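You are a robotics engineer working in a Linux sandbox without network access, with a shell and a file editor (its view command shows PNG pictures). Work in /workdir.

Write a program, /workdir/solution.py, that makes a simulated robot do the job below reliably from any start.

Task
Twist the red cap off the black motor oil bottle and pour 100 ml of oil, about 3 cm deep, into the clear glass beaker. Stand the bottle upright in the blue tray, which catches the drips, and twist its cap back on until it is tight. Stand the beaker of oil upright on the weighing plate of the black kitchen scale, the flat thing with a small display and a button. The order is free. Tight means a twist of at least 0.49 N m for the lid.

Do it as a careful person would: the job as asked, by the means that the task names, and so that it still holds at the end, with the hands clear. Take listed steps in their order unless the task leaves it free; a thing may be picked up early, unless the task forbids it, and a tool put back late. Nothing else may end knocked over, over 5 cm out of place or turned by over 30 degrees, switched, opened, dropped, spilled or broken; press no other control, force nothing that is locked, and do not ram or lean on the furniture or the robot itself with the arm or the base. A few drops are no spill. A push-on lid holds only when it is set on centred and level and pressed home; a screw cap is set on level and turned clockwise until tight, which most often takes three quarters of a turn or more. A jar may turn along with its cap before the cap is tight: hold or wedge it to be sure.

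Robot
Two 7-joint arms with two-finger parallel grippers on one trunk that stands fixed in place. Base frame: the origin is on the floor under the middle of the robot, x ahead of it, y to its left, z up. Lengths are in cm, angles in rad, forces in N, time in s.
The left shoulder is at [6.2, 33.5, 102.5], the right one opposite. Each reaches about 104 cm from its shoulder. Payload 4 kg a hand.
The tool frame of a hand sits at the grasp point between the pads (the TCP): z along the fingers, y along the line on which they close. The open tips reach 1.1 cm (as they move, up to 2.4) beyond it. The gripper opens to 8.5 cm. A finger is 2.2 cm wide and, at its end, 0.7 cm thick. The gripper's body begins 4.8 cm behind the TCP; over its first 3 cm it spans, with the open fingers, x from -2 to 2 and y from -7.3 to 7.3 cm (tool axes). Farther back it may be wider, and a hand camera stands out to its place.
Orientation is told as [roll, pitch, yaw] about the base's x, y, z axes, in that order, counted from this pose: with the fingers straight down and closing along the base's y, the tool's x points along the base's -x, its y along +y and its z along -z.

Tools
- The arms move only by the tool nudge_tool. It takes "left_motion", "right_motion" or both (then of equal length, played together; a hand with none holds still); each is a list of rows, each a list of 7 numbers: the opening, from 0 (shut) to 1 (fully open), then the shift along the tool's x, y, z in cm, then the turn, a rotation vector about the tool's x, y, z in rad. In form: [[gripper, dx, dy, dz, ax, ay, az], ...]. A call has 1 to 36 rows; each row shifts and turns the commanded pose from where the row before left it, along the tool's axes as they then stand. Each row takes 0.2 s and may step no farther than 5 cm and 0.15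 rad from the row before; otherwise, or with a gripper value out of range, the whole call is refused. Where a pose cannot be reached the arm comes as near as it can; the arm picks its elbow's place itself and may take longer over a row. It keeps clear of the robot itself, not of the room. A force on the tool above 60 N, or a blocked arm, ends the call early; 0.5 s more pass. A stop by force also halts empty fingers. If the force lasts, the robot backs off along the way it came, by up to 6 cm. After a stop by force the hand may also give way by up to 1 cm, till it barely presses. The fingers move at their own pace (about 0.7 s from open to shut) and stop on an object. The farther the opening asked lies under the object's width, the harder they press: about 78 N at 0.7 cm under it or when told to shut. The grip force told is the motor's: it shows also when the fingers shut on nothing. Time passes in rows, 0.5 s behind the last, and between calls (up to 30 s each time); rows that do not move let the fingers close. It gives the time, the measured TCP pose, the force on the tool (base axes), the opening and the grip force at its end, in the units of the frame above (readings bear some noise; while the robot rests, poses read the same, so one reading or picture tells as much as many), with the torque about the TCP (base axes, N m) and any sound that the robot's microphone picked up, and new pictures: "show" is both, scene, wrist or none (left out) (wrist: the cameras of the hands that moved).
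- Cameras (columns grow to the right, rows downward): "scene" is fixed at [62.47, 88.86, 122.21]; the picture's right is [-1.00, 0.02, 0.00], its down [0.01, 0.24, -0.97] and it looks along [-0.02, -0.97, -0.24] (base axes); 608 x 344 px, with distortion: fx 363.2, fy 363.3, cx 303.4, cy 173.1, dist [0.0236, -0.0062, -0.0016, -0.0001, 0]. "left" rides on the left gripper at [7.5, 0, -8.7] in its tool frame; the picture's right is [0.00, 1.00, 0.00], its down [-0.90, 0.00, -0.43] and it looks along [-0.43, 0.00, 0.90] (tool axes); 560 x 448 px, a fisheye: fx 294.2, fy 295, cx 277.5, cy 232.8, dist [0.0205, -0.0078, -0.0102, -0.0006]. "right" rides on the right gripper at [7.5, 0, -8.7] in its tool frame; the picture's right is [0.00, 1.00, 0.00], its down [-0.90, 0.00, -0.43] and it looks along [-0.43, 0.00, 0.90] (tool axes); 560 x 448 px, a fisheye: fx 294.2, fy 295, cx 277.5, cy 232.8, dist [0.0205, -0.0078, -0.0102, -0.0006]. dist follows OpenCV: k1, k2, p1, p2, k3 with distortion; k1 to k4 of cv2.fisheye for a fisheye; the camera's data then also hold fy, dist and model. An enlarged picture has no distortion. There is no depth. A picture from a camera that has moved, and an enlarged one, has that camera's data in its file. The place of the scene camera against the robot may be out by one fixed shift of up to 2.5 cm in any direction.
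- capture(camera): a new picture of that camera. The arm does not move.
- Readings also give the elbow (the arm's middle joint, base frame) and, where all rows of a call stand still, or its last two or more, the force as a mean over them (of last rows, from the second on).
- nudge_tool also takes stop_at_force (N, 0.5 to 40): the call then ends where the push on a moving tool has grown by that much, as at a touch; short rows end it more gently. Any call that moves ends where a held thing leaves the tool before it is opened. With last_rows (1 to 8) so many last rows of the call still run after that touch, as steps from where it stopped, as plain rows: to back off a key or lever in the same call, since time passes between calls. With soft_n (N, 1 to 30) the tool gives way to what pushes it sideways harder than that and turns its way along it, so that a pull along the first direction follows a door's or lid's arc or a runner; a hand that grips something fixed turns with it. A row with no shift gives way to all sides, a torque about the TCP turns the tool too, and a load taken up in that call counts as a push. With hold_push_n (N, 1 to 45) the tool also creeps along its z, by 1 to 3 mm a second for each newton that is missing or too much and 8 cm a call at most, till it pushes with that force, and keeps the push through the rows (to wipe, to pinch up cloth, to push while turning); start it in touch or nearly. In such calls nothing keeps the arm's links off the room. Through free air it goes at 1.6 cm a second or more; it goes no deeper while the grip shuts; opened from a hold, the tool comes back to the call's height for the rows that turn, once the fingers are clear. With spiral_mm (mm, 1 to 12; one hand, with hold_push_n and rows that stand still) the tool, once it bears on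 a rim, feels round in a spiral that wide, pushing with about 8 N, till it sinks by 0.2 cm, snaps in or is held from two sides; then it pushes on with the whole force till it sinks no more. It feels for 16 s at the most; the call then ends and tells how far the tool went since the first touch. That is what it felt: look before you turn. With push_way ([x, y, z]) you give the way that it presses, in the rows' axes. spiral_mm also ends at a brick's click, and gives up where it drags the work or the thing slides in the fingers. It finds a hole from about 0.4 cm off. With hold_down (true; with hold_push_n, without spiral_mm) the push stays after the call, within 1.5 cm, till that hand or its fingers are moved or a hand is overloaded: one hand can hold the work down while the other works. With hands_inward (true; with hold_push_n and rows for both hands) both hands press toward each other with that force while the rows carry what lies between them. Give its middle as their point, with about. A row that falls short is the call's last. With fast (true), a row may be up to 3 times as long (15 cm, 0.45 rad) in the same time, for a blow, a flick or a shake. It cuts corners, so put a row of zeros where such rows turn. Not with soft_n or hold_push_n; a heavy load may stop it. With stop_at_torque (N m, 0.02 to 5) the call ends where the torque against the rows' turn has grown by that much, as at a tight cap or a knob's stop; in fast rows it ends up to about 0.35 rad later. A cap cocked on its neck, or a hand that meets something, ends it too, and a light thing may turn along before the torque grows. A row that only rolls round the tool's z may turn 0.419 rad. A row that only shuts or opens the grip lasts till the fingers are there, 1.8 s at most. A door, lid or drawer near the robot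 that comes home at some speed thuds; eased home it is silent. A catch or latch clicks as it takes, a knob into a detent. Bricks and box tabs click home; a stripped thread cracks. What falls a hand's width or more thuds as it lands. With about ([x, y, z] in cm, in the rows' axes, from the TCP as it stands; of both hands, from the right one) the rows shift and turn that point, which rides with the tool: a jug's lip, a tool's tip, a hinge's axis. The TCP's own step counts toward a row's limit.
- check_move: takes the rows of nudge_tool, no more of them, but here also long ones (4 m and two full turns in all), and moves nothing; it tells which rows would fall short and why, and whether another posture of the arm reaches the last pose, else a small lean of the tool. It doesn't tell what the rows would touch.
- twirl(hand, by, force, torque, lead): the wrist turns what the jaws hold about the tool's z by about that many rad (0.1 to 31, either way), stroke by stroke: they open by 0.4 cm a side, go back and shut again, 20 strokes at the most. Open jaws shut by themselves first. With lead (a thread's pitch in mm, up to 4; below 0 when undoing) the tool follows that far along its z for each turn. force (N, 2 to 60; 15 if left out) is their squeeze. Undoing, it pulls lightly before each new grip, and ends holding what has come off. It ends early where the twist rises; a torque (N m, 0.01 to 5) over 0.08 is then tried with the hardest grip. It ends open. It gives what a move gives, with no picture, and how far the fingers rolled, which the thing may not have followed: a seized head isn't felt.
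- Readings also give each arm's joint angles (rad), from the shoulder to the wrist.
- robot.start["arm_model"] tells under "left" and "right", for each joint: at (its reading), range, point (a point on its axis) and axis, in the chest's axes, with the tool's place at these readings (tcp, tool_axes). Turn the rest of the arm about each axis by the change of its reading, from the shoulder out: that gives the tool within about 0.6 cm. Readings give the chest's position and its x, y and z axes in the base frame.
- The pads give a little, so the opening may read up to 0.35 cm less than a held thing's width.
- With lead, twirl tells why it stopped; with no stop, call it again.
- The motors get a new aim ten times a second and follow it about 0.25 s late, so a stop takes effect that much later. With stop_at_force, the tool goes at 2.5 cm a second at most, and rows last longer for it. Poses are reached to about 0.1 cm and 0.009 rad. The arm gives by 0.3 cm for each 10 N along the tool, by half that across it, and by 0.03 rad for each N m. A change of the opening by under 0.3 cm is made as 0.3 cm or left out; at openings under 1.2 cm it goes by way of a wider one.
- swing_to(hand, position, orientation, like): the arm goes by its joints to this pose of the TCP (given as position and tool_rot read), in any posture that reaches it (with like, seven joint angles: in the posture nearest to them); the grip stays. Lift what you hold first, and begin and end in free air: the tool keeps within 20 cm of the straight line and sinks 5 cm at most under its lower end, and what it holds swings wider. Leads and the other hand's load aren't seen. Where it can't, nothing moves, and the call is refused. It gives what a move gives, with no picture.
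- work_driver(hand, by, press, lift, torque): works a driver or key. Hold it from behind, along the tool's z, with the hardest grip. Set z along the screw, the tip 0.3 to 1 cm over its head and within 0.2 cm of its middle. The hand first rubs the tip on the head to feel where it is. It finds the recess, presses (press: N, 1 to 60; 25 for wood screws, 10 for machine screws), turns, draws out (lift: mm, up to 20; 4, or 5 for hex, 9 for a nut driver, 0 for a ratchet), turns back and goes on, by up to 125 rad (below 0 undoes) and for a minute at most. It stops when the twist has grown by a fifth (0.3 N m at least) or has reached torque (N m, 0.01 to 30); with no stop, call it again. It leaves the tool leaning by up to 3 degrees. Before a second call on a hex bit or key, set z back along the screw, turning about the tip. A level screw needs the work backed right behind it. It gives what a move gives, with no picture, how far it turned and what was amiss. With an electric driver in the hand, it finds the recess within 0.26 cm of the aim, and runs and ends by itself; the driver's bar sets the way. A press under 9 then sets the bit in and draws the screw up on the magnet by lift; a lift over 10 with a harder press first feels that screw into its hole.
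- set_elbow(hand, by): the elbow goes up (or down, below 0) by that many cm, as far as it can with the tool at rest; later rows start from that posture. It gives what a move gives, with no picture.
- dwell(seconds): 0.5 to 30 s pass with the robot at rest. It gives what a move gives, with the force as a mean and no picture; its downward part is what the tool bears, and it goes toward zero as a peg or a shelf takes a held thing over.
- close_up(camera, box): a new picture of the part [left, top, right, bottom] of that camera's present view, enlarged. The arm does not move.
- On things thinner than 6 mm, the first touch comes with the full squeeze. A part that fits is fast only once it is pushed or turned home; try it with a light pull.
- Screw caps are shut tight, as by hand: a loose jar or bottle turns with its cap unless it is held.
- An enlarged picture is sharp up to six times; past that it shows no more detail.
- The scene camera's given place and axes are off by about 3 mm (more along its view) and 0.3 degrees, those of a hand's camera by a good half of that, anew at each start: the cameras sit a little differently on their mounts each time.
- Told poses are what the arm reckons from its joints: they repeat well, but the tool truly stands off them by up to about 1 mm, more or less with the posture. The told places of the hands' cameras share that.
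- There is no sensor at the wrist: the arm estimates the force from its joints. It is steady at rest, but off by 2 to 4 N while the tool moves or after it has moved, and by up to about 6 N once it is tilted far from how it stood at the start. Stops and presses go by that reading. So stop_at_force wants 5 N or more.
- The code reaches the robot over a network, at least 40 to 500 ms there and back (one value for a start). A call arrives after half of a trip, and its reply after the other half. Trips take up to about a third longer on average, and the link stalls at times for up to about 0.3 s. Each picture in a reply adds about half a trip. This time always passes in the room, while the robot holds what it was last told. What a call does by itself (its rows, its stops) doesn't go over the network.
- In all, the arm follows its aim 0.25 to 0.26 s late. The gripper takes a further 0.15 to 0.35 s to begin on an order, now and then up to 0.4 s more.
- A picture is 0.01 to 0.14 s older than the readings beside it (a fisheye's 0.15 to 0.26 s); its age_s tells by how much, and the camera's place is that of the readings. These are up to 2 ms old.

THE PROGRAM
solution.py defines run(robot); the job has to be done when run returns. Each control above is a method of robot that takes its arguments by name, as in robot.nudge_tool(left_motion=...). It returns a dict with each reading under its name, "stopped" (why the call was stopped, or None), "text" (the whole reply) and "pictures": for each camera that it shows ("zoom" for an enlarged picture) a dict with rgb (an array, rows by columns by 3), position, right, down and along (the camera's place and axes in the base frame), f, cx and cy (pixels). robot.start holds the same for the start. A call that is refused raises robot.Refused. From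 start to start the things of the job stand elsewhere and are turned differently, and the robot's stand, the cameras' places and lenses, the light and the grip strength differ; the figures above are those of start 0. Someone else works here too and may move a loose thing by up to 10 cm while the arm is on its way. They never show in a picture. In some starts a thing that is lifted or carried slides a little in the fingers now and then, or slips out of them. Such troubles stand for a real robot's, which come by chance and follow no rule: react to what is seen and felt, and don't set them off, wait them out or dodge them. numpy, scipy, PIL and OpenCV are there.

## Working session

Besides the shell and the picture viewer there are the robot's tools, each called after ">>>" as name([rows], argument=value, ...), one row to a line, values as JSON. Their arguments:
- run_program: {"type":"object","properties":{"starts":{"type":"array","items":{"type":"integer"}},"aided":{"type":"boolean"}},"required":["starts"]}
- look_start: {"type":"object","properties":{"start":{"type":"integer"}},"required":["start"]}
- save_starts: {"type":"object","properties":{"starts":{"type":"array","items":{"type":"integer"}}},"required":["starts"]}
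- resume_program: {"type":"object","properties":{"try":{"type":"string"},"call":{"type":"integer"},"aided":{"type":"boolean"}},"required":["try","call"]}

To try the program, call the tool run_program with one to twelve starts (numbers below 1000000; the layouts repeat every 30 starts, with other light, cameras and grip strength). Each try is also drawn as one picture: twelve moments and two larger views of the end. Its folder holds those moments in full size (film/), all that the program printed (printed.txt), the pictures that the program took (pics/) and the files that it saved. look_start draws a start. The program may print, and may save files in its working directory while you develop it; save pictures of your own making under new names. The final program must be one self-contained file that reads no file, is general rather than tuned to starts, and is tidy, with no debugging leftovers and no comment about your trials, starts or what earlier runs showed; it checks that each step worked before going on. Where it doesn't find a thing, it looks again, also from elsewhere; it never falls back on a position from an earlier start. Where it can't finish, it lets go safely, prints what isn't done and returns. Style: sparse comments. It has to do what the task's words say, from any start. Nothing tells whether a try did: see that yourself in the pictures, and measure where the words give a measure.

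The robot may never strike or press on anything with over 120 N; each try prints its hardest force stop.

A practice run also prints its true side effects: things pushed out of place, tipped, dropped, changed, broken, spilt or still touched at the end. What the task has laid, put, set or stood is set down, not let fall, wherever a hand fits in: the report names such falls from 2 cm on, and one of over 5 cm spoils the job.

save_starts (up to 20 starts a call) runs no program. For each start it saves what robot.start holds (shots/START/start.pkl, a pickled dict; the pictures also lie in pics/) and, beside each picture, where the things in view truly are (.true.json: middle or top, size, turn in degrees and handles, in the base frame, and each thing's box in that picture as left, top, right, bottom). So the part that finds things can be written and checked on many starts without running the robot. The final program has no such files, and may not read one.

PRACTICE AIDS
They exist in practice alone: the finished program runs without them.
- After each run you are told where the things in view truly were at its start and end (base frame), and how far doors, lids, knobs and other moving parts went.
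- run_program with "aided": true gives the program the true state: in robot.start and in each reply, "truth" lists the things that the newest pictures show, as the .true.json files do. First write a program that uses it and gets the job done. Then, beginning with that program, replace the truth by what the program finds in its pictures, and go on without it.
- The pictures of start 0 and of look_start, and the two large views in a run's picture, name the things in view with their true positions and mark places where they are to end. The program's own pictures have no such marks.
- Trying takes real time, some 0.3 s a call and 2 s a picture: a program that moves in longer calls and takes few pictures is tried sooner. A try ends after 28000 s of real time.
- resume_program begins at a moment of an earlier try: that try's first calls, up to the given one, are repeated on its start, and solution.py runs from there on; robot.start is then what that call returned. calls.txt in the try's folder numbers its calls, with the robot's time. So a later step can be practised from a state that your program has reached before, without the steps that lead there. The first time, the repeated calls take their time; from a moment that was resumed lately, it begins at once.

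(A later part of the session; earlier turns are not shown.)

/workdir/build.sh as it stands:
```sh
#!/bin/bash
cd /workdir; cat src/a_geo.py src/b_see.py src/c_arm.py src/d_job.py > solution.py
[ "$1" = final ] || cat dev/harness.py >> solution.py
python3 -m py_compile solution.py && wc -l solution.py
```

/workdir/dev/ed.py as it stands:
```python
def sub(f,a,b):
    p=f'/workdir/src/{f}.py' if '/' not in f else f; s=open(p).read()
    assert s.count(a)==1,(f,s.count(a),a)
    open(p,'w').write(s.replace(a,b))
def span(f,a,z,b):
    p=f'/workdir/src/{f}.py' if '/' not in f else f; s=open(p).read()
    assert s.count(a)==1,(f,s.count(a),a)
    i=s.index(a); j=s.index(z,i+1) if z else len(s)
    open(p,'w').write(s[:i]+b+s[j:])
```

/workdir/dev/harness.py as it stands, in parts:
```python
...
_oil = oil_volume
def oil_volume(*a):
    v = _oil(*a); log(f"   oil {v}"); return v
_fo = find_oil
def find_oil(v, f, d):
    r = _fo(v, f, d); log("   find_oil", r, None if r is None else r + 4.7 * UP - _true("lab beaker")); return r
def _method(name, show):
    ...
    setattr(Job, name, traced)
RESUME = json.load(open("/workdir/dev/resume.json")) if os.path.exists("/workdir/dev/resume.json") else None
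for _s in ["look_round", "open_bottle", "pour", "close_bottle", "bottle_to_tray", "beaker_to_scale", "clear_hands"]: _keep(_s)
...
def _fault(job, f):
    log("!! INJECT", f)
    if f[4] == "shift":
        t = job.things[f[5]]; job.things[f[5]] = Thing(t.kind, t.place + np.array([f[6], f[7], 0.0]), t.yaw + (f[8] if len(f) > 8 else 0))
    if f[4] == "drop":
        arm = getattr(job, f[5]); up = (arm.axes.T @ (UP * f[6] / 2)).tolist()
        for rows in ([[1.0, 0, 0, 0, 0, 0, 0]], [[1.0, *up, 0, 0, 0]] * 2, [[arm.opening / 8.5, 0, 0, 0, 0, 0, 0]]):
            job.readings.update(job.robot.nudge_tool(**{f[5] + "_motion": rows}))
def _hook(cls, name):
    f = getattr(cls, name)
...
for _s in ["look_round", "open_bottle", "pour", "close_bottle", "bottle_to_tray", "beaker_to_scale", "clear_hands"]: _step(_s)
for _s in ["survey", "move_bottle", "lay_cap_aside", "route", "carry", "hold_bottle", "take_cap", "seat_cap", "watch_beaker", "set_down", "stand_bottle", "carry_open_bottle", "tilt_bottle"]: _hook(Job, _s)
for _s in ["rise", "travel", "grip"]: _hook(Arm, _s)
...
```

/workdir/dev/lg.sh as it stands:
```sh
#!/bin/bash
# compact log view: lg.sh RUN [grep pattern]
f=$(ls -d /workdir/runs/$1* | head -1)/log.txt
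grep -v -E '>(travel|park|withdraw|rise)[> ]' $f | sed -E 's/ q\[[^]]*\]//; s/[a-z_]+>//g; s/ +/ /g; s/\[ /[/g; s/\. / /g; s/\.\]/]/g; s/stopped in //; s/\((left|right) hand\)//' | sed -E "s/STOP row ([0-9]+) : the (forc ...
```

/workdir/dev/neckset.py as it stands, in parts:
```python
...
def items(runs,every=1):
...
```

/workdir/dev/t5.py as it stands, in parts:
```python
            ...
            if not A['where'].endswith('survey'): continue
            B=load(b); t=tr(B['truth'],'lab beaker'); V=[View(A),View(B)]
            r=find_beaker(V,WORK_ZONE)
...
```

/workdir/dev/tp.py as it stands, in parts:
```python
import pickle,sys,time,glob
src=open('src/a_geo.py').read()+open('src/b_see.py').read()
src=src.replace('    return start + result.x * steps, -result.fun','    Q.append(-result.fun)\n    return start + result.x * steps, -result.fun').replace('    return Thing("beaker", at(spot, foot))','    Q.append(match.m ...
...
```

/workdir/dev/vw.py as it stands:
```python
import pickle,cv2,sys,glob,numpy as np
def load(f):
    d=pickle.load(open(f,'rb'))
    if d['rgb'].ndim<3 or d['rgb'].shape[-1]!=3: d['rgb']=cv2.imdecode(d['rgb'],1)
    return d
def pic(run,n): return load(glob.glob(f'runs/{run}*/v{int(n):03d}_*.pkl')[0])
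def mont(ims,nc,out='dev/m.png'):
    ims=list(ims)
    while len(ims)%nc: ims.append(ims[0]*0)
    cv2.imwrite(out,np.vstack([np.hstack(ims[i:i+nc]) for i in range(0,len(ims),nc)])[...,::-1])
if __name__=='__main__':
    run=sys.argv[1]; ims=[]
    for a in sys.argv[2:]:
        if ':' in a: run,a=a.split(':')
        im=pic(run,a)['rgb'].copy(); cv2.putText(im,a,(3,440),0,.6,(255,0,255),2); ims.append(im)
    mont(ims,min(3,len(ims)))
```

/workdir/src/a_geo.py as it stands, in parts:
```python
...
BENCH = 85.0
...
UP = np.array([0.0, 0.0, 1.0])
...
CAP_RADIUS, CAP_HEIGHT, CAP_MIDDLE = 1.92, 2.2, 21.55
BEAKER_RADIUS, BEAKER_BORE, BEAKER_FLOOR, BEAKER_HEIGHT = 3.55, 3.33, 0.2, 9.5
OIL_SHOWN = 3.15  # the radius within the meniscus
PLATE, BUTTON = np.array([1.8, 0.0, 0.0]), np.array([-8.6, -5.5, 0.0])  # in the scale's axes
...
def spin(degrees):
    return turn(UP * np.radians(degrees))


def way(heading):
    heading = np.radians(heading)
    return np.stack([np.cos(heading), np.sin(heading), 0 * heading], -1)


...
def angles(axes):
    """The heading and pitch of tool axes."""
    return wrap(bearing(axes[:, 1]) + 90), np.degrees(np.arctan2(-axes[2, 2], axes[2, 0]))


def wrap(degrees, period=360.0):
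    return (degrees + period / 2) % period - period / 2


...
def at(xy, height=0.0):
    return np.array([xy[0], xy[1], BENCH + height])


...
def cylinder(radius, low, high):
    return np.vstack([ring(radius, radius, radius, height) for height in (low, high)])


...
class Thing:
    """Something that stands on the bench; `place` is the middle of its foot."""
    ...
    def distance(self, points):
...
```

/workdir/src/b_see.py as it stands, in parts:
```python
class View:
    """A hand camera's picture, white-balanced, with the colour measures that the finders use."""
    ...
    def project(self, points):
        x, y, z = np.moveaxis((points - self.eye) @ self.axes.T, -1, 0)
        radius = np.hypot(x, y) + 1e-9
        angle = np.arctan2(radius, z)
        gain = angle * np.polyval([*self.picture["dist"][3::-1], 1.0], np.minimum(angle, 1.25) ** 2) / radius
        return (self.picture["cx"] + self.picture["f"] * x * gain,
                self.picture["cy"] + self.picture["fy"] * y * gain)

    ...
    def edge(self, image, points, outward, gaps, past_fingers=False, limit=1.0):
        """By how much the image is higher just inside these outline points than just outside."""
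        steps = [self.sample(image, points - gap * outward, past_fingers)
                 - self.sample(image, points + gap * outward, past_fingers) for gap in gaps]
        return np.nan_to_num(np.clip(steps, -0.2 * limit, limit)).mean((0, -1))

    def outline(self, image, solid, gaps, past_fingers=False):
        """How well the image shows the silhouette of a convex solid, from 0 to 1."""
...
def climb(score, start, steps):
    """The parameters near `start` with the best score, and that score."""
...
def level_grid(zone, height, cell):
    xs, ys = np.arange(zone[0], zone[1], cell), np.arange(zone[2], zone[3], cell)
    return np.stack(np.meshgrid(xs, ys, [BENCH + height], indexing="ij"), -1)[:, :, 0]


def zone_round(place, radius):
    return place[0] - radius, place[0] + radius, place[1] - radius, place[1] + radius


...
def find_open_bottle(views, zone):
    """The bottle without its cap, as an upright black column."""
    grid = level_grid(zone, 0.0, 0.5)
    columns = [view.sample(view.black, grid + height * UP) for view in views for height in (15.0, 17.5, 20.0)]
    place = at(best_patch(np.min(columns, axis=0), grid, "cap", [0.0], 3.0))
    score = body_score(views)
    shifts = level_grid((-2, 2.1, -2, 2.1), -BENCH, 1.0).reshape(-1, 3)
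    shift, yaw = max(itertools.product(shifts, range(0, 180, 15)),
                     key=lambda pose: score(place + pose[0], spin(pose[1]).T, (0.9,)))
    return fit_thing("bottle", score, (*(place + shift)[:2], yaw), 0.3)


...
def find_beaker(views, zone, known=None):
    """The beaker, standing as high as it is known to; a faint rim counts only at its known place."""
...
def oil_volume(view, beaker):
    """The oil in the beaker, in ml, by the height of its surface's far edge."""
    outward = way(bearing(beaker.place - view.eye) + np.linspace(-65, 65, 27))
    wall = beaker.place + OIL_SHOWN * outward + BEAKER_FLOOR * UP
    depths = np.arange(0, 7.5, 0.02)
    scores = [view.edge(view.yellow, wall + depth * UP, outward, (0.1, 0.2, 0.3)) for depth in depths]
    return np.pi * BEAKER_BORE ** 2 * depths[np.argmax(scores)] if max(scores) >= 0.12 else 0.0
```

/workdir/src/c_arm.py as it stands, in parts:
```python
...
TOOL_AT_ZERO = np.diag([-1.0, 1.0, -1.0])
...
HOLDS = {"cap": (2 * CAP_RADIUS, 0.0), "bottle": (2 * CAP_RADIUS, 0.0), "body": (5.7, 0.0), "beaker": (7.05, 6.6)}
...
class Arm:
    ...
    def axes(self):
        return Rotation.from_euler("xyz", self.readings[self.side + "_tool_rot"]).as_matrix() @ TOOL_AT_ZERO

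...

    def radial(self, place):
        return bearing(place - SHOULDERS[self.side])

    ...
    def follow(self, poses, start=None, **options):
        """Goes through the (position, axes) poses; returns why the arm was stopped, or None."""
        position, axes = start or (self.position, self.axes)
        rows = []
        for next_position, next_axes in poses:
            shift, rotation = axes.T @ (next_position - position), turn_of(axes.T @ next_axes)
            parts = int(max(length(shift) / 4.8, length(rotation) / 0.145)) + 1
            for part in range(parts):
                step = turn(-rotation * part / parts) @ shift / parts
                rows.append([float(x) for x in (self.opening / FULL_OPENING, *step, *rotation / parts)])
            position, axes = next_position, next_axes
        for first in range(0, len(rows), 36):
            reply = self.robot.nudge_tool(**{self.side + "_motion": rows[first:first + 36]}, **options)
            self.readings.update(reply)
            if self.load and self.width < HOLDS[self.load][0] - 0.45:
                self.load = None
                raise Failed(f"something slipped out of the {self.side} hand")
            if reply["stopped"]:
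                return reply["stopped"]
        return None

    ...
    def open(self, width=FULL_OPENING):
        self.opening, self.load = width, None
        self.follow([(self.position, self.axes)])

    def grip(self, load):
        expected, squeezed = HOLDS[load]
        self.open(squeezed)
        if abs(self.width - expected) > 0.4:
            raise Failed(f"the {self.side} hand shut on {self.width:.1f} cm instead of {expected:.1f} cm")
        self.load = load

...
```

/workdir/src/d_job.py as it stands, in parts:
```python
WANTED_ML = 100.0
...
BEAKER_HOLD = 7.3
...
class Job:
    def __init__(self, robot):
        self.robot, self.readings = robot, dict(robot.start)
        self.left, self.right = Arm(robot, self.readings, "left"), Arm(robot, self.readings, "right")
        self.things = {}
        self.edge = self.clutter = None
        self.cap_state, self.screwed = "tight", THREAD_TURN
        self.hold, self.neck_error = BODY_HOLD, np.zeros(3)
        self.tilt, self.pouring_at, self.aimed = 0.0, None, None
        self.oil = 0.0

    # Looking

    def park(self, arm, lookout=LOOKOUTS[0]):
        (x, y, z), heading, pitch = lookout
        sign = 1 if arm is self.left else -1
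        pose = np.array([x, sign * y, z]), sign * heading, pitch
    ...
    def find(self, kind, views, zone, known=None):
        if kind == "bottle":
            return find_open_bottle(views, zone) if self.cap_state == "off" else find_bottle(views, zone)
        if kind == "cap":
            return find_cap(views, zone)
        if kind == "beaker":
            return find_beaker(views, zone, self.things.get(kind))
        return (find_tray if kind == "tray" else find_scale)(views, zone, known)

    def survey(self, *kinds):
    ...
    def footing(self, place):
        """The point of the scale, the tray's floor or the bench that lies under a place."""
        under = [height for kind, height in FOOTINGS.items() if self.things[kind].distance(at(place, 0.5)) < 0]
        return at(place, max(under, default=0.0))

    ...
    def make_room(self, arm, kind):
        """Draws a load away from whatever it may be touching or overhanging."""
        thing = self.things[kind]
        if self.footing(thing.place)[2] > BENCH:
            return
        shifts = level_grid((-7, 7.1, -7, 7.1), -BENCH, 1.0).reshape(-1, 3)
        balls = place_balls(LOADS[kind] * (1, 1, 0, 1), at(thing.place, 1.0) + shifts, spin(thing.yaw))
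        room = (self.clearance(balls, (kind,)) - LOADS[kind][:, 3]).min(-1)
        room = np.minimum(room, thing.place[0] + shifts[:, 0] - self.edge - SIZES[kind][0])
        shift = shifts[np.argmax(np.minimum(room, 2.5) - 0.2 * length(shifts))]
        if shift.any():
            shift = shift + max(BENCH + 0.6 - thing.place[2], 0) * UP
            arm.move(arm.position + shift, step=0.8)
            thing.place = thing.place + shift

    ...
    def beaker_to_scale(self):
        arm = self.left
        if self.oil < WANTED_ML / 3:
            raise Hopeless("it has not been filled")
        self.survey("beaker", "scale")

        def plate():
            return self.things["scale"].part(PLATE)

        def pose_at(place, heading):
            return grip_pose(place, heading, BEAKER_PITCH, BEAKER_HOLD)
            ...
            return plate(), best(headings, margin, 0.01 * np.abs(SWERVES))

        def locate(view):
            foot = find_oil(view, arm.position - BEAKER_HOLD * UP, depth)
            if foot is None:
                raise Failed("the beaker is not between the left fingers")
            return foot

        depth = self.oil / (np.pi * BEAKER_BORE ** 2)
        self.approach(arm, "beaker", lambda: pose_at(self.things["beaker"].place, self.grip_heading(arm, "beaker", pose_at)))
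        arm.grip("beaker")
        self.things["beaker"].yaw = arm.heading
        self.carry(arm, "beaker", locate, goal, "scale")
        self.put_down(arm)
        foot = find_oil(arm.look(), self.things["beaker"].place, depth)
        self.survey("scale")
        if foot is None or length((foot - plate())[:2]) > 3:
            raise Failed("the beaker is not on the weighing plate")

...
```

View /workdir/runs/031_start78/film.png

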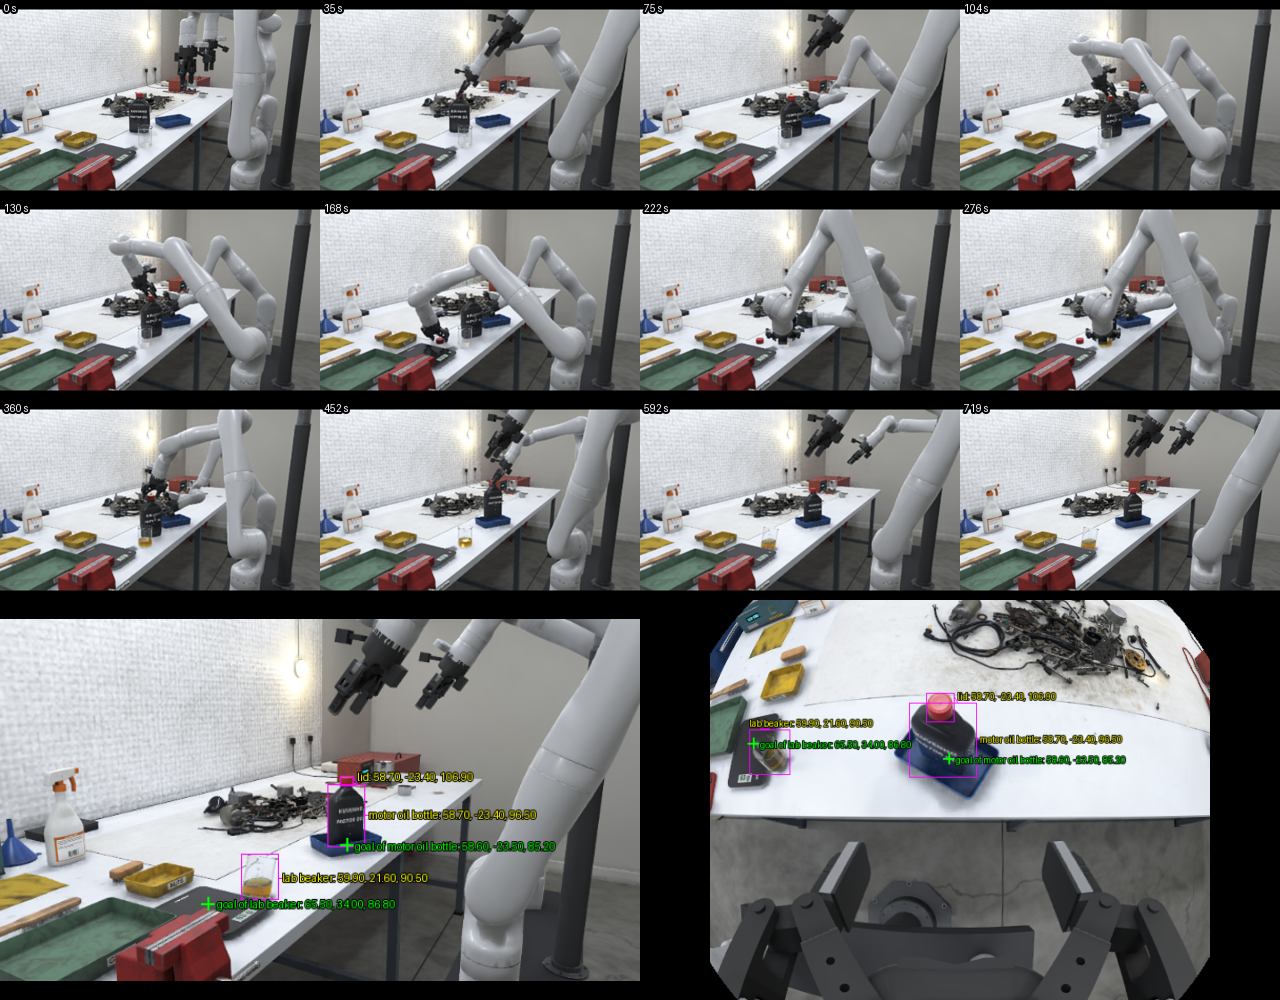

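```bash
cd /workdir && ls runs/031_start78/v3[12]*; cat dev/t5.py; cat > dev/t6.py <<'EOF'
import sys,glob; sys.path.insert(0,'/workdir/dev')
exec(open('src/a_geo.py').read()+open('src/b_see.py').read())
from vw import *
ims=[]
for a in sys.argv[1:]:
    run,n=a.split(':'); p=pic(run,n); v=View(p)
    t=[t for t in p['truth'] if t['name']=='lab beaker'][0]; c=np.array(t['centre']); print(a,c,t['tilt'])
    u,w=v.project(c); u,w=int(u),int(w)
    for im in (p['rgb'],np.repeat((v.yellow*255).astype(np.uint8)[...,None],3,-1)):
        im=np.pad(im,((80,80),(80,80),(0,0)))[w+20:w+140,u+20:u+140]; ims.append(cv2.resize(im,(240,240),interpolation=cv2.INTER_CUBIC))
mont(ims,6)
EOF
python3 dev/t6.py $(ls runs/031_start78/v3[12]*.pkl | sed -E 's/.*v([0-9]+)_.*/031_start78:\1/' | head -6) $(for r in 030_start64 030_start70 030_start72; do ls runs/$r/v*.pkl | tail -2 | sed -E "s/.*v([0-9]+)_.*/$r:\1/"; done)
```

```text
runs/031_start78/v316_left.pkl
runs/031_start78/v317_right.pkl
runs/031_start78/v322_left.pkl
runs/031_start78/v323_right.pkl
runs/031_start78/v328_left.pkl
runs/031_start78/v329_right.pkl
import sys; sys.path.insert(0,'dev')
from tp import *
from vw import load
rows=[];single=[]
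for dd in sorted(glob.glob('runs/02[3-9]*')):
    fs=sorted(glob.glob(dd+'/v*.pkl'))
    for a,b in zip(fs,fs[1:]):
        if not a.endswith('left.pkl'): continue
        if sys.argv[1]=='2':
            if not(b.endswith('right.pkl') and int(b[-13:-10])==int(a[-12:-9])+1): continue
            A=load(a)
            if not A['where'].endswith('survey'): continue
            B=load(b); t=tr(B['truth'],'lab beaker'); V=[View(A),View(B)]
            r=find_beaker(V,WORK_ZONE)
        else:
            A=load(a); w=A['where']
            if not (w.endswith('watch_beaker') or w.endswith('beaker_to_scale>approach') or w=='pour'): continue
            t=tr(A['truth'],'lab beaker'); k=Thing('beaker',at(np.array(t['centre'])+(5,3,0)))
            r=find_beaker([View(A)],zone_round(k.place,16.8),k)
        rows.append((Q[-1],dd[5:]+a[-13:-9],A['where'][-12:],None if r is None else r.place[:2]-t['centre'][:2]))
rows.sort(key=lambda r:r[0]); print(len(rows))
for r in rows[:8]: print(f'{r[0]:.2f}',*r[1:])
E=np.array([r[3] for r in rows if r[3] is not None]); print('err sd',E.std(0),'max',abs(E).max(0),'none',sum(r[3] is None for r in rows))
031_start78:316 [59.9 21.6 90.5] 19
031_start78:317 [59.9 21.6 90.5] 19
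031_start78:322 [59.9 21.6 90.5] 19
031_start78:323 [59.9 21.6 90.5] 19
031_start78:328 [59.9 21.6 90.5] 19
031_start78:329 [59.9 21.6 90.5] 19
030_start64:320 [76.6 27.  91.5] 0
030_start64:321 [76.6 27.  91.5] 0
030_start70:309 [59.1 34.6 91.5] 0
030_start70:310 [59.1 34.6 91.5] 0
030_start72:345 [73.2 29.  91.5] 0
030_start72:346 [73.2 29.  91.5] 0
```

View /workdir/dev/m.png

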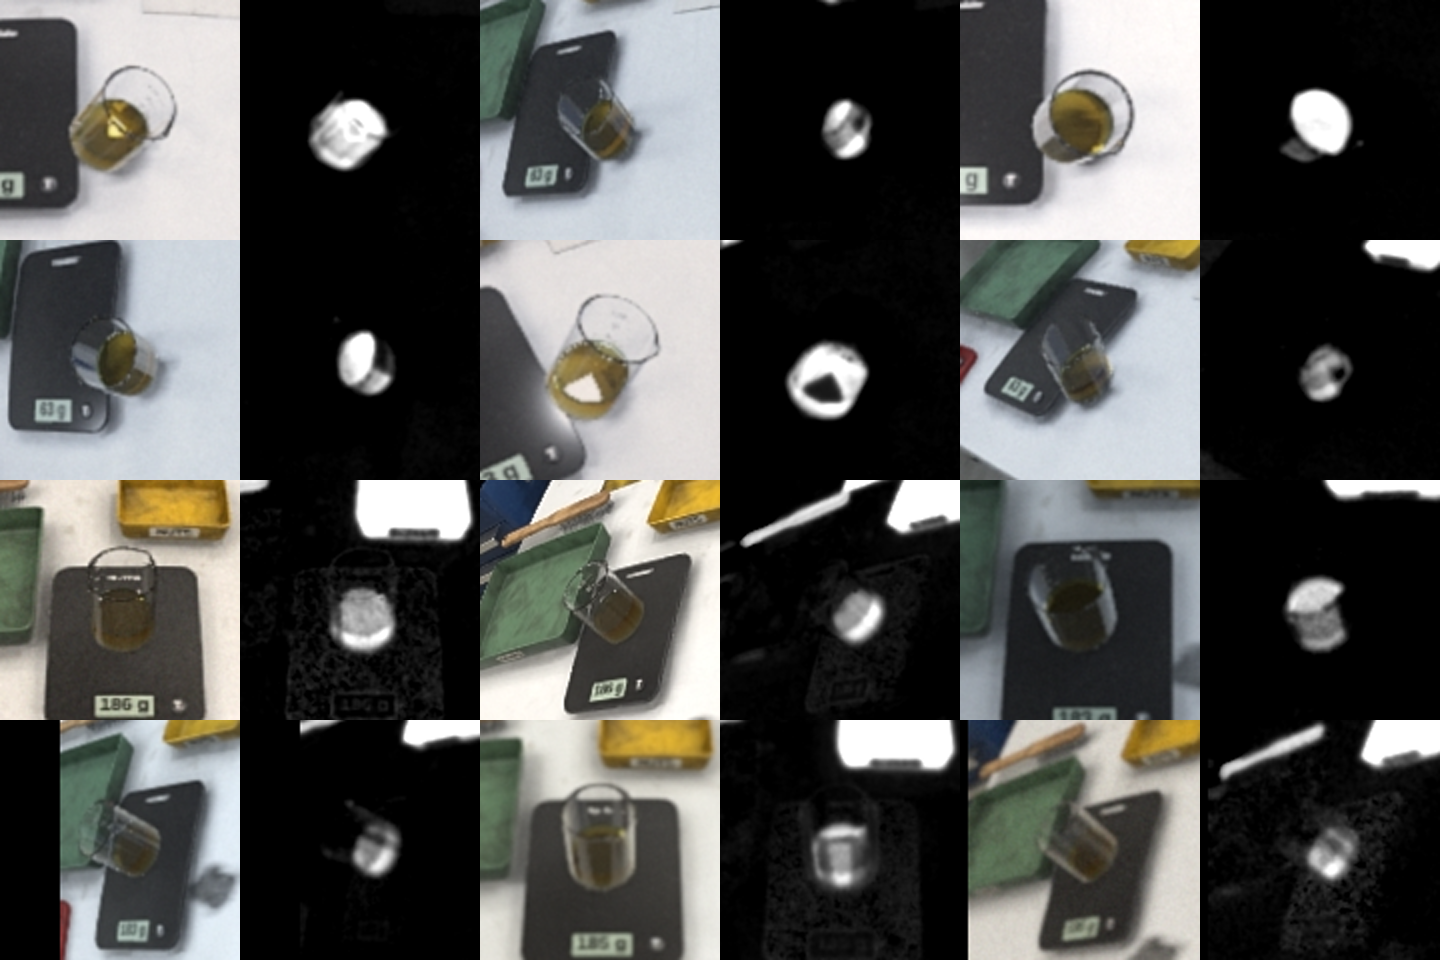

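```bash
cd /workdir && cat > dev/t7.py <<'EOF'
import glob,pickle,numpy as np,collections
R=collections.defaultdict(list)
for f in glob.glob('runs/03[01]*/v*.pkl')+glob.glob('runs/028*/v*.pkl'):
    d=pickle.load(open(f,'rb')); s=d['state']
    for h in('left','right'):
        w,F=s[h+'_width'],s[h+'_gripper_force']
        k=(h,'cap' if 3<w<4.5 else 'body' if 5<w<6.1 else 'beaker' if 6.7<w<7.3 else 'empty66' if 6.55<w<6.7 and 'beaker_to' in d['where'] else None)
        if k[1]: R[k].append((w,F))
for k,v in R.items():
    v=np.array(v); print(k,len(v),v.min(0),np.median(v,0),v.max(0))
EOF
python3 dev/t7.py
```

```text
('right', 'body') 3116 [ 5.66 58.2 ] [ 5.72 66.7 ] [ 5.78 80.5 ]
('left', 'cap') 286 [ 3.87 57.9 ] [ 3.92 66.7 ] [ 3.96 81.8 ]
('right', 'cap') 234 [ 3.87 57.6 ] [ 3.92 67.4 ] [ 3.99 80.7 ]
('left', 'beaker') 529 [6.71 0.  ] [6.73 0.1 ] [ 7.13 43.1 ]
('right', 'empty66') 241 [6.56 0.  ] [6.67 0.1 ] [6.69 0.3 ]
('right', 'beaker') 16 [6.72 0.  ] [6.72 0.1 ] [6.73 0.1 ]
('left', 'empty66') 31 [6.6 0. ] [6.67 0.1 ] [6.69 0.2 ]
```

```bash
cd /workdir && sed -i 's/6.7<w<7.3/6.78<w<7.3/; s/runs\/028\*/runs\/02[5-9]*/' dev/t7.py && python3 dev/t7.py | grep beaker; grep -h -o "STOP row [0-9]* *.*" runs/02[4-9]*/log.txt runs/03*/log.txt | sed -E 's/[0-9.]+/N/g' | cut -c1-90 | sort | uniq -c
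```

```text
('left', 'beaker') 261 [ 6.8 12.6] [ 6.98 23.3 ] [ 7.13 45.1 ]
```

```bash
cd /workdir && grep -h -o "STOP .*" runs/02[4-9]*/log.txt runs/03*/log.txt | sed -E 's/[0-9.]+/N/g' | cut -c1-110 | sort | uniq -c; cat > dev/t8.py <<'EOF'
import glob,pickle,numpy as np
for dd in sorted(glob.glob('runs/030*')+glob.glob('runs/028*')):
    o=[]
    for f in sorted(glob.glob(dd+'/v*left.pkl'))[-22:]:
        d=pickle.load(open(f,'rb')); s=d['state']
        if d['where'].endswith('beaker_to_scale>carry'): o.append(f"{s['left_width']:.2f}/{s['left_gripper_force']:.0f}")
    print(dd[5:],*o[:7])
EOF
python3 dev/t8.py
```

```text
     24 STOP stopped in row N (left hand): it sank and bears again, or is held from two sides; the commanded pose is n
    168 STOP stopped in row N (left hand): the force on the tool changed by as much as was asked; the commanded pose n
    104 STOP stopped in row N (left hand): the torque grew by the amount asked; the commanded pose is now the measured
    213 STOP stopped in row N (right hand): the force on the tool changed by as much as was asked; the commanded pose 
      1 STOP stopped in row N (right hand): the held thing left the tool; the commanded pose is now the measured one
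028_start38 7.12/36 7.12/36 7.12/36 7.12/36 7.12/36 7.12/36
028_start40 6.84/15 6.84/15 6.84/15 6.84/15 6.84/16
028_start41 7.08/28 7.08/27 7.08/28 7.08/28 7.08/28 7.08/28 7.08/28
028_start42 6.83/18 6.83/18 6.83/14 6.87/22 6.87/22 6.87/22 6.87/22
028_start43 7.00/20 7.00/20 7.00/20 7.00/20 7.00/20 7.00/20
028_start44 6.97/32 6.97/33 6.97/33 6.97/32 6.97/32 6.97/33 6.97/33
028_start45 7.32/45 7.32/44 7.32/45 7.32/45 7.32/45 7.32/44
028_start46 6.89/16 6.89/14 6.89/15 6.89/15 6.89/15
028_start47 7.01/32 7.01/32 7.01/32 7.01/32 7.01/32
028_start48 6.99/39 6.99/38 6.99/39 6.99/38 6.99/38
028_start49 7.03/43 7.03/42 7.03/42 7.03/43 7.03/43 7.03/43 7.03/43
030_start63 6.84/20 6.84/19 6.84/19 6.84/19 6.81/17
030_start64 6.95/25 6.95/25 6.95/26 6.95/26 6.95/26
030_start65 6.83/20 6.83/20 6.80/13 6.80/13 6.80/13 6.80/13
030_start66 6.80/19 6.80/19 6.80/18 6.80/19 6.80/18
030_start67 6.99/39 6.99/40 6.99/39 6.99/39 6.99/40 6.99/40
030_start68 7.13/36 7.13/40 7.05/29 7.05/29 7.05/29 7.05/29 7.05/29
030_start69 7.04/38 7.04/37 7.04/37 7.04/38 7.04/37
030_start70 6.85/19 6.85/18 6.85/19 6.85/18 6.85/18
030_start71 7.04/27 7.04/26 7.04/26 7.01/26 7.01/27 7.01/26 7.01/26
030_start72 6.84/20 6.84/21 6.84/20 6.84/20 6.84/20
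030_start73 7.01/23 7.01/23 7.01/24 7.01/23 7.01/23 7.01/23
030_start74 6.96/20 6.99/24 6.99/24 6.99/22 6.99/22 6.99/22 6.99/21
```

```bash
cd /workdir && cat > dev/t8.py <<'EOF'
import glob,pickle,numpy as np
exec(open('src/a_geo.py').read()); TOOL_AT_ZERO = np.diag([-1.0, 1.0, -1.0])
rows=[]
for dd in sorted(glob.glob('runs/03*')+glob.glob('runs/02[4-9]*')):
    for f in sorted(glob.glob(dd+'/v*left.pkl'))[-26:]:
        d=pickle.load(open(f,'rb')); s=d['state']
        if d['where'].endswith('beaker_to_scale>carry'):
            t=[t for t in d['truth'] if t['name']=='lab beaker'][0]
            R=Rotation.from_euler("xyz", s["left_tool_rot"]).as_matrix() @ TOOL_AT_ZERO; h=angles(R)[0]
            off=spin(-h)@(np.array(t['centre'])-s['left_position'])
            rows.append((round(wrap(t['yaw']-h)),round(s['left_width'],2),round(s['left_gripper_force']),round(off[0],1),round(off[2],1))); break
print(*[f"{r[0]}:{r[1]}/{r[2]}({r[3]},{r[4]})" for r in sorted(rows)])
EOF
python3 dev/t8.py
```

```text
-178:7.01/23(0.1,-2.7) -176:6.99/33(-0.0,-2.7) -166:6.83/22(0.3,-2.7) -105:7.08/28(-0.1,-2.6) -104:7.07/40(-0.1,-2.6) -76:7.12/35(0.2,-2.5) -75:7.11/40(0.0,-2.6) -75:7.12/36(-0.1,-2.7) -75:7.13/36(-0.2,-2.6) -64:7.0/20(-0.3,-2.7) -64:7.01/23(0.2,-2.6) -63:7.0/25(0.0,-2.7) -59:7.04/27(-0.4,-2.6) -27:7.0/38(-0.2,-2.7) -27:7.04/38(0.0,-2.6) -25:7.0/28(-0.3,-2.7) 5:6.99/23(-0.1,-2.5) 6:6.98/24(-0.2,-2.6) 6:6.99/39(-0.0,-2.6) 22:6.96/19(0.0,-2.5) 23:6.98/26(-0.1,-2.7) 27:6.99/45(-0.2,-2.8) 28:7.01/32(-0.2,-2.7) 28:7.03/36(-0.2,-2.6) 42:6.83/20(-0.2,-2.7) 43:6.83/15(-0.0,-2.7) 43:6.83/18(-0.2,-2.7) 43:6.84/18(-0.3,-2.6) 43:6.84/20(-0.1,-2.6) 50:6.9/19(-0.0,-2.7) 50:6.92/21(0.2,-2.7) 52:6.96/20(0.0,-2.6) 52:6.96/38(-0.3,-2.5) 52:6.97/32(0.1,-2.7) 54:7.0/28(0.1,-2.7) 55:6.99/39(-0.2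,-2.7) 55:7.0/22(0.2,-2.7) 93:7.32/45(0.2,-2.6) 94:7.32/81(0.2,-2.7) 133:6.84/20(0.5,-2.6) 135:6.78/20(0.2,-2.6) 135:6.8/19(0.2,-2.5) 136:6.8/20(0.2,-2.7) 137:6.83/19(0.1,-2.6) 137:6.84/15(0.1,-2.7) 137:6.84/20(0.4,-2.6) 137:6.85/19(0.1,-2.6) 142:6.96/24(-0.0,-2.7) 143:6.95/25(0.0,-2.6) 144:6.96/24(0.1,-2.6) 150:7.03/26(0.1,-2.7) 150:7.03/26(0.1,-2.6) 150:7.03/43(-0.0,-2.7) 168:6.84/20(0.2,-2.7) 169:6.89/16(0.4,-2.7)
```

```bash
cd /workdir && cp -r src dev/src_028 && cat > /tmp/e.py <<'EOF'
import sys; sys.path.insert(0,'/workdir/dev')
from ed import *
sub('c_arm','''    def radial(self, place):''','''    def holds(self, load):
        return self.width > HOLDS[load][0] - 0.45 and self.readings[self.side + "_gripper_force"] > 5

    def radial(self, place):''')
sub('c_arm','''            if self.load and self.width < HOLDS[self.load][0] - 0.45:''','''            if self.load and not self.holds(self.load):''')
sub('c_arm','''        if abs(self.width - expected) > 0.4:''','''        if not self.holds(load) or self.width > expected + 0.6:''')
span('b_see','def find_oil(','def oil_volume','''def find_oil(view, foot, volume, rise=True):
    """The foot of the beaker near `foot`, by the oil in it as seen from above; with `rise` at any height."""
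    body = cylinder(OIL_SHOWN, BEAKER_FLOOR, BEAKER_FLOOR + volume / BEAKER_SECTION)
    free = np.eye(3)[:3 if rise else 2]
    if not rise:
        foot = max(foot + shifts_within(4), key=lambda x: view.outline(view.yellow, x + body, (1.2,), True))
    for gaps, step in (((0.5, 1.2), 0.8), ((0.1, 0.25), 0.2)):
        shift, quality = climb(lambda x: view.outline(view.yellow, foot + x @ free + body, gaps, True),
                               np.zeros(len(free)), np.full(len(free), step))
        foot = foot + shift @ free
    return foot if quality >= 0.25 else None


''')
sub('b_see','np.pi * BEAKER_BORE ** 2 * depths','BEAKER_SECTION * depths')
sub('b_see','''def zone_round(''','''def shifts_within(reach):
    return level_grid((-reach, reach + 0.5) * 2, -BENCH, 1.0).reshape(-1, 3)


def zone_round(''')
sub('b_see','''    shifts = level_grid((-2, 2.1, -2, 2.1), -BENCH, 1.0).reshape(-1, 3)
    shift, yaw = max(itertools.product(shifts, range(0, 180, 15)),''','''    shift, yaw = max(itertools.product(shifts_within(2), range(0, 180, 15)),''')
sub('d_job','level_grid((-7, 7.1, -7, 7.1), -BENCH, 1.0).reshape(-1, 3)','shifts_within(7)')
sub('a_geo','''BEAKER_RADIUS, BEAKER_BORE, BEAKER_FLOOR, BEAKER_HEIGHT = 3.55, 3.33, 0.2, 9.5
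''','''BEAKER_RADIUS, BEAKER_FLOOR, BEAKER_HEIGHT = 3.55, 0.2, 9.5
BEAKER_SECTION = np.pi * 3.33 ** 2
''')
sub('d_job','''            return find_beaker(views, zone, self.things.get(kind))
        return (find_tray if kind == "tray" else find_scale)(views, zone, known)
''','''            return find_beaker(views, zone, self.things.get(kind)) or self.beaker_by_oil(views[0])
        return (find_tray if kind == "tray" else find_scale)(views, zone, known)

    def beaker_by_oil(self, view):
        """The filled beaker whose rim does not show: it stands on the scale, or leans away from its edge."""
        foot = find_oil(view, self.things["beaker"].place, self.oil, rise=False) if self.filled else None
        if foot is None:
            return None
        scale = self.things["scale"]
        if 0 < scale.distance(at(foot)) < BEAKER_RADIUS + 1:
            foot = max(at(foot) + 1.6 * way(np.arange(0.0, 360, 5)), key=scale.distance)
        return Thing("beaker", self.footing(foot))
''')
sub('d_job','''        self.oil = 0.0

''','''        self.oil = 0.0

    @property
    def filled(self):
        return self.oil > WANTED_ML / 3

''')
sub('d_job','if self.oil < WANTED_ML / 3:','if not self.filled:')
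sub('d_job','arm.position - BEAKER_HOLD * UP, depth)','arm.position - BEAKER_HOLD * UP, self.oil)')
sub('d_job','''        depth = self.oil / (np.pi * BEAKER_BORE ** 2)
''','')
sub('d_job','self.things["beaker"].place, depth)','self.things["beaker"].place, self.oil)')
sub('/workdir/dev/harness.py','''def find_oil(v, f, d):
    r = _fo(v, f, d);''','''def find_oil(v, f, d, **k):
    r = _fo(v, f, d, **k);''')
sub('/workdir/dev/harness.py','''            job.readings.update(job.robot.nudge_tool(**{f[5] + "_motion": rows}))''','''            job.readings.update(job.robot.nudge_tool(**{f[5] + "_motion": rows}))
        arm.follow([(arm.position, arm.axes)])''')
EOF
python3 /tmp/e.py && cat > dev/faults.json <<'EOF'
{"78": [["beaker_to_scale","route",3,"before","drop","left",6]],
 "79": [["beaker_to_scale","route",3,"before","drop","left",6]],
 "90": [["beaker_to_scale","route",4,"before","drop","left",6]]
}
EOF
./build.sh; grep "== beaker_to" runs/031_start78/log.txt | head -1; echo '{"run":"031_start78","step":"beaker_to_scale"}' > dev/resume.json
```

```text
1563 solution.py
== beaker_to_scale after call 287
```

>>> resume_program(try="031_start78", call=287, aided=true)

```text
start 78: the program ran to its end; ended at 544 s after 51 calls; force stops 0; side effects: none; picture: runs/032_start78/film.png
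truly, at the start (base frame, cm): motor oil bottle middle [69.4, -1.5, 96.1], turned -156.0 degrees; lab beaker middle [55.8, 14.3, 89.7], turned 34.0 degrees; bolt tray top [58.6, -23.5, 85.2], turned 59.0 degrees; kitchen scale pan top [65.5, 34.0, 86.8], turned -90.0 degrees; kitchen scale tare button middle [55.1, 28.5, 86.9], slid to -0.0 (shut 0.0, open 0.2); lid middle [69.4, -1.5, 106.5], turned -156.0 degrees; blue bolt tray middle [58.6, -23.5, 87.0], turned 59.0 degrees
truly, at the end (base frame, cm): motor oil bottle middle [58.7, -23.4, 96.5], turned -121.0 degrees; lab beaker middle [65.2, 34.2, 91.5], turned 46.0 degrees; bolt tray top [58.6, -23.5, 85.2], turned 59.0 degrees; kitchen scale pan top [65.5, 34.0, 86.8], turned -90.0 degrees; lid middle [58.7, -23.4, 106.9], turned -135.0 degrees
truly, parts that move: kitchen scale tare button slides from 0 (shut) to 2 (open) mm: -0 at the start, -0 to -0 on the way, -0 at the end; vice jaw slides from 0 (shut) to 80 (open) mm: 0 at the start, 0 to 0 on the way, 0 at the end; vice screw bar turns from 0 (shut) to 200 (open) degrees: 0 at the start, 0 to 0 on the way, 0 at the end
```

```bash
cd /workdir && rm dev/resume.json; W=130 dev/lg.sh 032_start78 | sed -n '/INJECT/,$p' | grep -v -E "^#[0-9]+ (check|look (left|right) (survey|approach) *$)|find scale" | cut -c1-130 | sed -n '5,50p'
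```

```text
#305 t=492.8 L _fault n1 p[59.93 23.17 101.6 ] w6.63 F[-0 -3 -1] T[0.24 -0.04 0.24]
!! FAILED something slipped out of the left hand
== beaker_to_scale after call 308
 find_oil [60.29 22.75 85 ] [0.39 1.05 -0.8 ]
 find beaker [60.29 21.15] yaw 0 err [0.39 -0.55]
 find beaker [59.89 20.75] yaw 0 err [-0.01 -0.95]
#318 t=511.1 L move n1 p[55.97 21.72 98 ] w8.53 F[0 -3 -1] T[0.21 0.02 0.27]
#319 t=516.8 L touch n24 p[59.89 20.84 92.39] w8.53 F[0 -2 -0] T[0.22 -0.07 0.22]
#320 t=518.5 L open n1 p[59.91 20.91 92.55] w6.83 F[-0 -1 4] T[0.18 0.16 0.04]
#321 look left carry beaker tool[-1.39 0.17 2.38] tilt 0 yaw 32.0
 find_oil [60.15 20.89 84.82] [0.05 0.19 -0.28]
#322 t=521.7 L carry n8 p[60.86 23.4 95.22] w6.80 F[-0 -2 -1] T[0.21 0.18 0.23]
#323 look left carry beaker tool[-1.42 0.17 2.32] tilt 0 yaw 35.0
 find_oil [61.08 23.44 87.46] [0.08 0.24 -0.34]
#324 t=524.1 L carry n4 p[61.89 26.12 95.5 ] w6.80 F[1 -2 -2] T[0.07 0.1 0.13]
#325 look left carry beaker tool[-1.36 0.19 2.35] tilt 0 yaw 38.0
 find_oil [62.14 26.11 88.28] [0.04 0.21 0.18]
#326 t=527.9 L carry n11 p[64.99 34.27 94.91] w6.80 F[0 -4 -2] T[0.22 -0.06 0.37]
#327 look left carry beaker tool[-1.45 0.17 2.42] tilt 0 yaw 46.0
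 find_oil [65.2 34.31 87.06] [0 0.21 -0.34]
#328 t=530.5 L touch n7 p[65 34.33 94.34] w6.80 F[-0 -2 1] T[0.18 0.14 0.21] STOP 5 force
#331 look left beaker_to_scale
 find_oil [65.25 34.43 86.42] [0.05 0.23 -0.38]
== clear_hands after call 336
END
```

```bash
cd /workdir && cat > /tmp/e.py <<'EOF'
import sys; sys.path.insert(0,'/workdir/dev')
from ed import *
sub('/workdir/dev/harness.py','''    if f[4] == "drop":
        arm = getattr(job, f[5]); up = (arm.axes.T @ (UP * f[6] / 2)).tolist()''','''    if f[4] == "set": globals()[f[5]] = f[6]
    if f[4] in ("drop", "lose"):
        arm = getattr(job, f[5]); up = (arm.axes.T @ (UP * f[6] / 2)).tolist() if f[4] == "drop" else [0, 0, -f[6] / 2]''')
sub('/workdir/dev/harness.py','"tilt_bottle"]','"tilt_bottle", "unscrew", "screw_on"]')
EOF
python3 /tmp/e.py; cat > dev/faults.json <<'EOF'
{"79": [["pour","route",1,"before","lose","right",9.8], ["beaker_to_scale","route",3,"before","drop","left",6]],
 "90": [["close_bottle","screw_on",1,"before","set","TIGHT_NM",0.02], ["close_bottle","unscrew",1,"before","set","TIGHT_NM",0.85], ["beaker_to_scale","route",5,"before","drop","left",6]],
 "91": [["close_bottle","stand_bottle",1,"before","lose","right",9.8], ["bottle_to_tray","route",4,"before","drop","right",4], ["beaker_to_scale","set_down",1,"before","drop","left",6]],
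 "92": [["open_bottle","set_down",2,"before","drop","left",3], ["close_bottle","seat_cap",1,"before","drop","left",3], ["beaker_to_scale","route",2,"before","drop","left",6]]
}
EOF
./build.sh
```

```text
1564 solution.py
```

>>> run_program(starts=[79,90,91,92], aided=true)

```text
start 79: the program ran to its end; ended at 628 s after 425 calls; force stops 0; side effects: none; picture: runs/033_start79/film.png
truly, at the start (base frame, cm): motor oil bottle middle [57.1, -0.7, 96.1], turned -27.0 degrees; lab beaker middle [59.8, 16.7, 89.7], turned 132.0 degrees; bolt tray top [68.8, -46.6, 85.2], turned 106.0 degrees; kitchen scale pan top [81.8, 31.1, 86.8], turned -90.0 degrees; lid middle [57.1, -0.7, 106.5], turned -27.0 degrees
truly, at the end (base frame, cm): motor oil bottle middle [68.7, -45.8, 96.5], turned -75.0 degrees; lab beaker middle [82.1, 31.1, 91.5], turned 134.0 degrees; kitchen scale pan top [81.8, 31.1, 86.8], turned -90.0 degrees; lid middle [68.7, -45.8, 107.0], turned -80.0 degrees
truly, parts that move: kitchen scale tare button slides from 0 (shut) to 2 (open) mm: -0 at the start, -0 to -0 on the way, -0 at the end; vice jaw slides from 0 (shut) to 80 (open) mm: 0 at the start, 0 to 0 on the way, 0 at the end; vice screw bar turns from 0 (shut) to 200 (open) degrees: 0 at the start, 0 to 0 on the way, 0 at the end

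start 90: the program ran to its end; ended at 615 s after 477 calls; force stops 0; side effects: none; picture: runs/033_start90/film.png
truly, at the start (base frame, cm): motor oil bottle middle [70.5, -3.1, 96.1], turned -178.0 degrees; lab beaker middle [60.2, 7.7, 89.7], turned 157.0 degrees; bolt tray top [69.9, -37.9, 85.4], turned -149.0 degrees; kitchen scale pan top [81.8, 30.4, 86.8], turned -90.0 degrees; lid middle [70.5, -3.1, 106.5], turned -178.0 degrees
truly, at the end (base frame, cm): motor oil bottle middle [69.8, -38.0, 96.7], turned -147.0 degrees; lab beaker middle [82.0, 31.1, 91.5], turned -175.0 degrees; bolt tray top [69.9, -37.9, 85.4], turned -149.0 degrees; kitchen scale pan top [81.9, 30.9, 86.8], turned -92.0 degrees; lid middle [69.7, -38.0, 107.1], turned -135.0 degrees
truly, parts that move: kitchen scale tare button slides from 0 (shut) to 2 (open) mm: -0 at the start, -0 to -0 on the way, -0 at the end; vice jaw slides from 0 (shut) to 80 (open) mm: 0 at the start, 0 to 0 on the way, 0 at the end; vice screw bar turns from 0 (shut) to 200 (open) degrees: 0 at the start, 0 to 0 on the way, 0 at the end

start 91: the program ran to its end; ended at 470 s after 402 calls; force stops 0; side effects: none; picture: runs/033_start91/film.png
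truly, at the start (base frame, cm): motor oil bottle middle [56.6, -5.6, 96.1], turned -144.0 degrees; lab beaker middle [57.8, 10.3, 89.7], turned 26.0 degrees; bolt tray top [63.3, -41.2, 85.2], turned 61.0 degrees; kitchen scale pan top [69.8, 29.0, 86.8], turned -90.0 degrees; lid middle [56.6, -5.6, 106.5], turned -144.0 degrees; kitchen scale tare button middle [59.4, 23.5, 86.9], slid to -0.0 (shut 0.0, open 0.2)
truly, at the end (base frame, cm): motor oil bottle middle [63.3, -41.5, 96.5], turned -118.0 degrees; lab beaker middle [70.0, 29.1, 91.5], turned 41.0 degrees; bolt tray top [63.3, -41.2, 85.2], turned 61.0 degrees; kitchen scale pan top [69.8, 29.0, 86.8], turned -90.0 degrees; lid middle [63.3, -41.5, 107.0], turned -130.0 degrees
truly, parts that move: kitchen scale tare button slides from 0 (shut) to 2 (open) mm: -0 at the start, -0 to -0 on the way, -0 at the end; vice jaw slides from 0 (shut) to 80 (open) mm: 0 at the start, 0 to 0 on the way, 0 at the end; vice screw bar turns from 0 (shut) to 200 (open) degrees: 0 at the start, 0 to 0 on the way, 0 at the end

start 92: the program ran to its end; ended at 545 s after 443 calls; force stops 0; side effects: none; picture: runs/033_start92/film.png
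truly, at the start (base frame, cm): motor oil bottle middle [51.6, -7.0, 96.1], turned 130.0 degrees; lab beaker middle [57.7, 13.3, 89.7], turned 2.0 degrees; bolt tray top [65.0, -22.8, 85.2], turned 170.0 degrees; kitchen scale pan top [62.6, 29.0, 86.8], turned -90.0 degrees; lid middle [51.6, -7.0, 106.5], turned 130.0 degrees; kitchen scale tare button middle [52.2, 23.5, 86.9], slid to -0.0 (shut 0.0, open 0.2); kitchen scale middle [60.8, 29.0, 85.9], turned -90.0 degrees
truly, at the end (base frame, cm): motor oil bottle middle [65.1, -22.6, 96.5], turned -10.0 degrees; lab beaker middle [62.8, 29.0, 91.5], turned 7.0 degrees; bolt tray top [65.0, -22.8, 85.2], turned 170.0 degrees; kitchen scale pan top [62.6, 29.0, 86.8], turned -90.0 degrees; lid middle [65.2, -22.6, 106.9], turned -48.0 degrees
truly, parts that move: kitchen scale tare button slides from 0 (shut) to 2 (open) mm: -0 at the start, -0 to -0 on the way, -0 at the end; vice jaw slides from 0 (shut) to 80 (open) mm: 0 at the start, 0 to 0 on the way, 0 at the end; vice screw bar turns from 0 (shut) to 200 (open) degrees: 0 at the start, 0 to 0 on the way, 0 at the end
```

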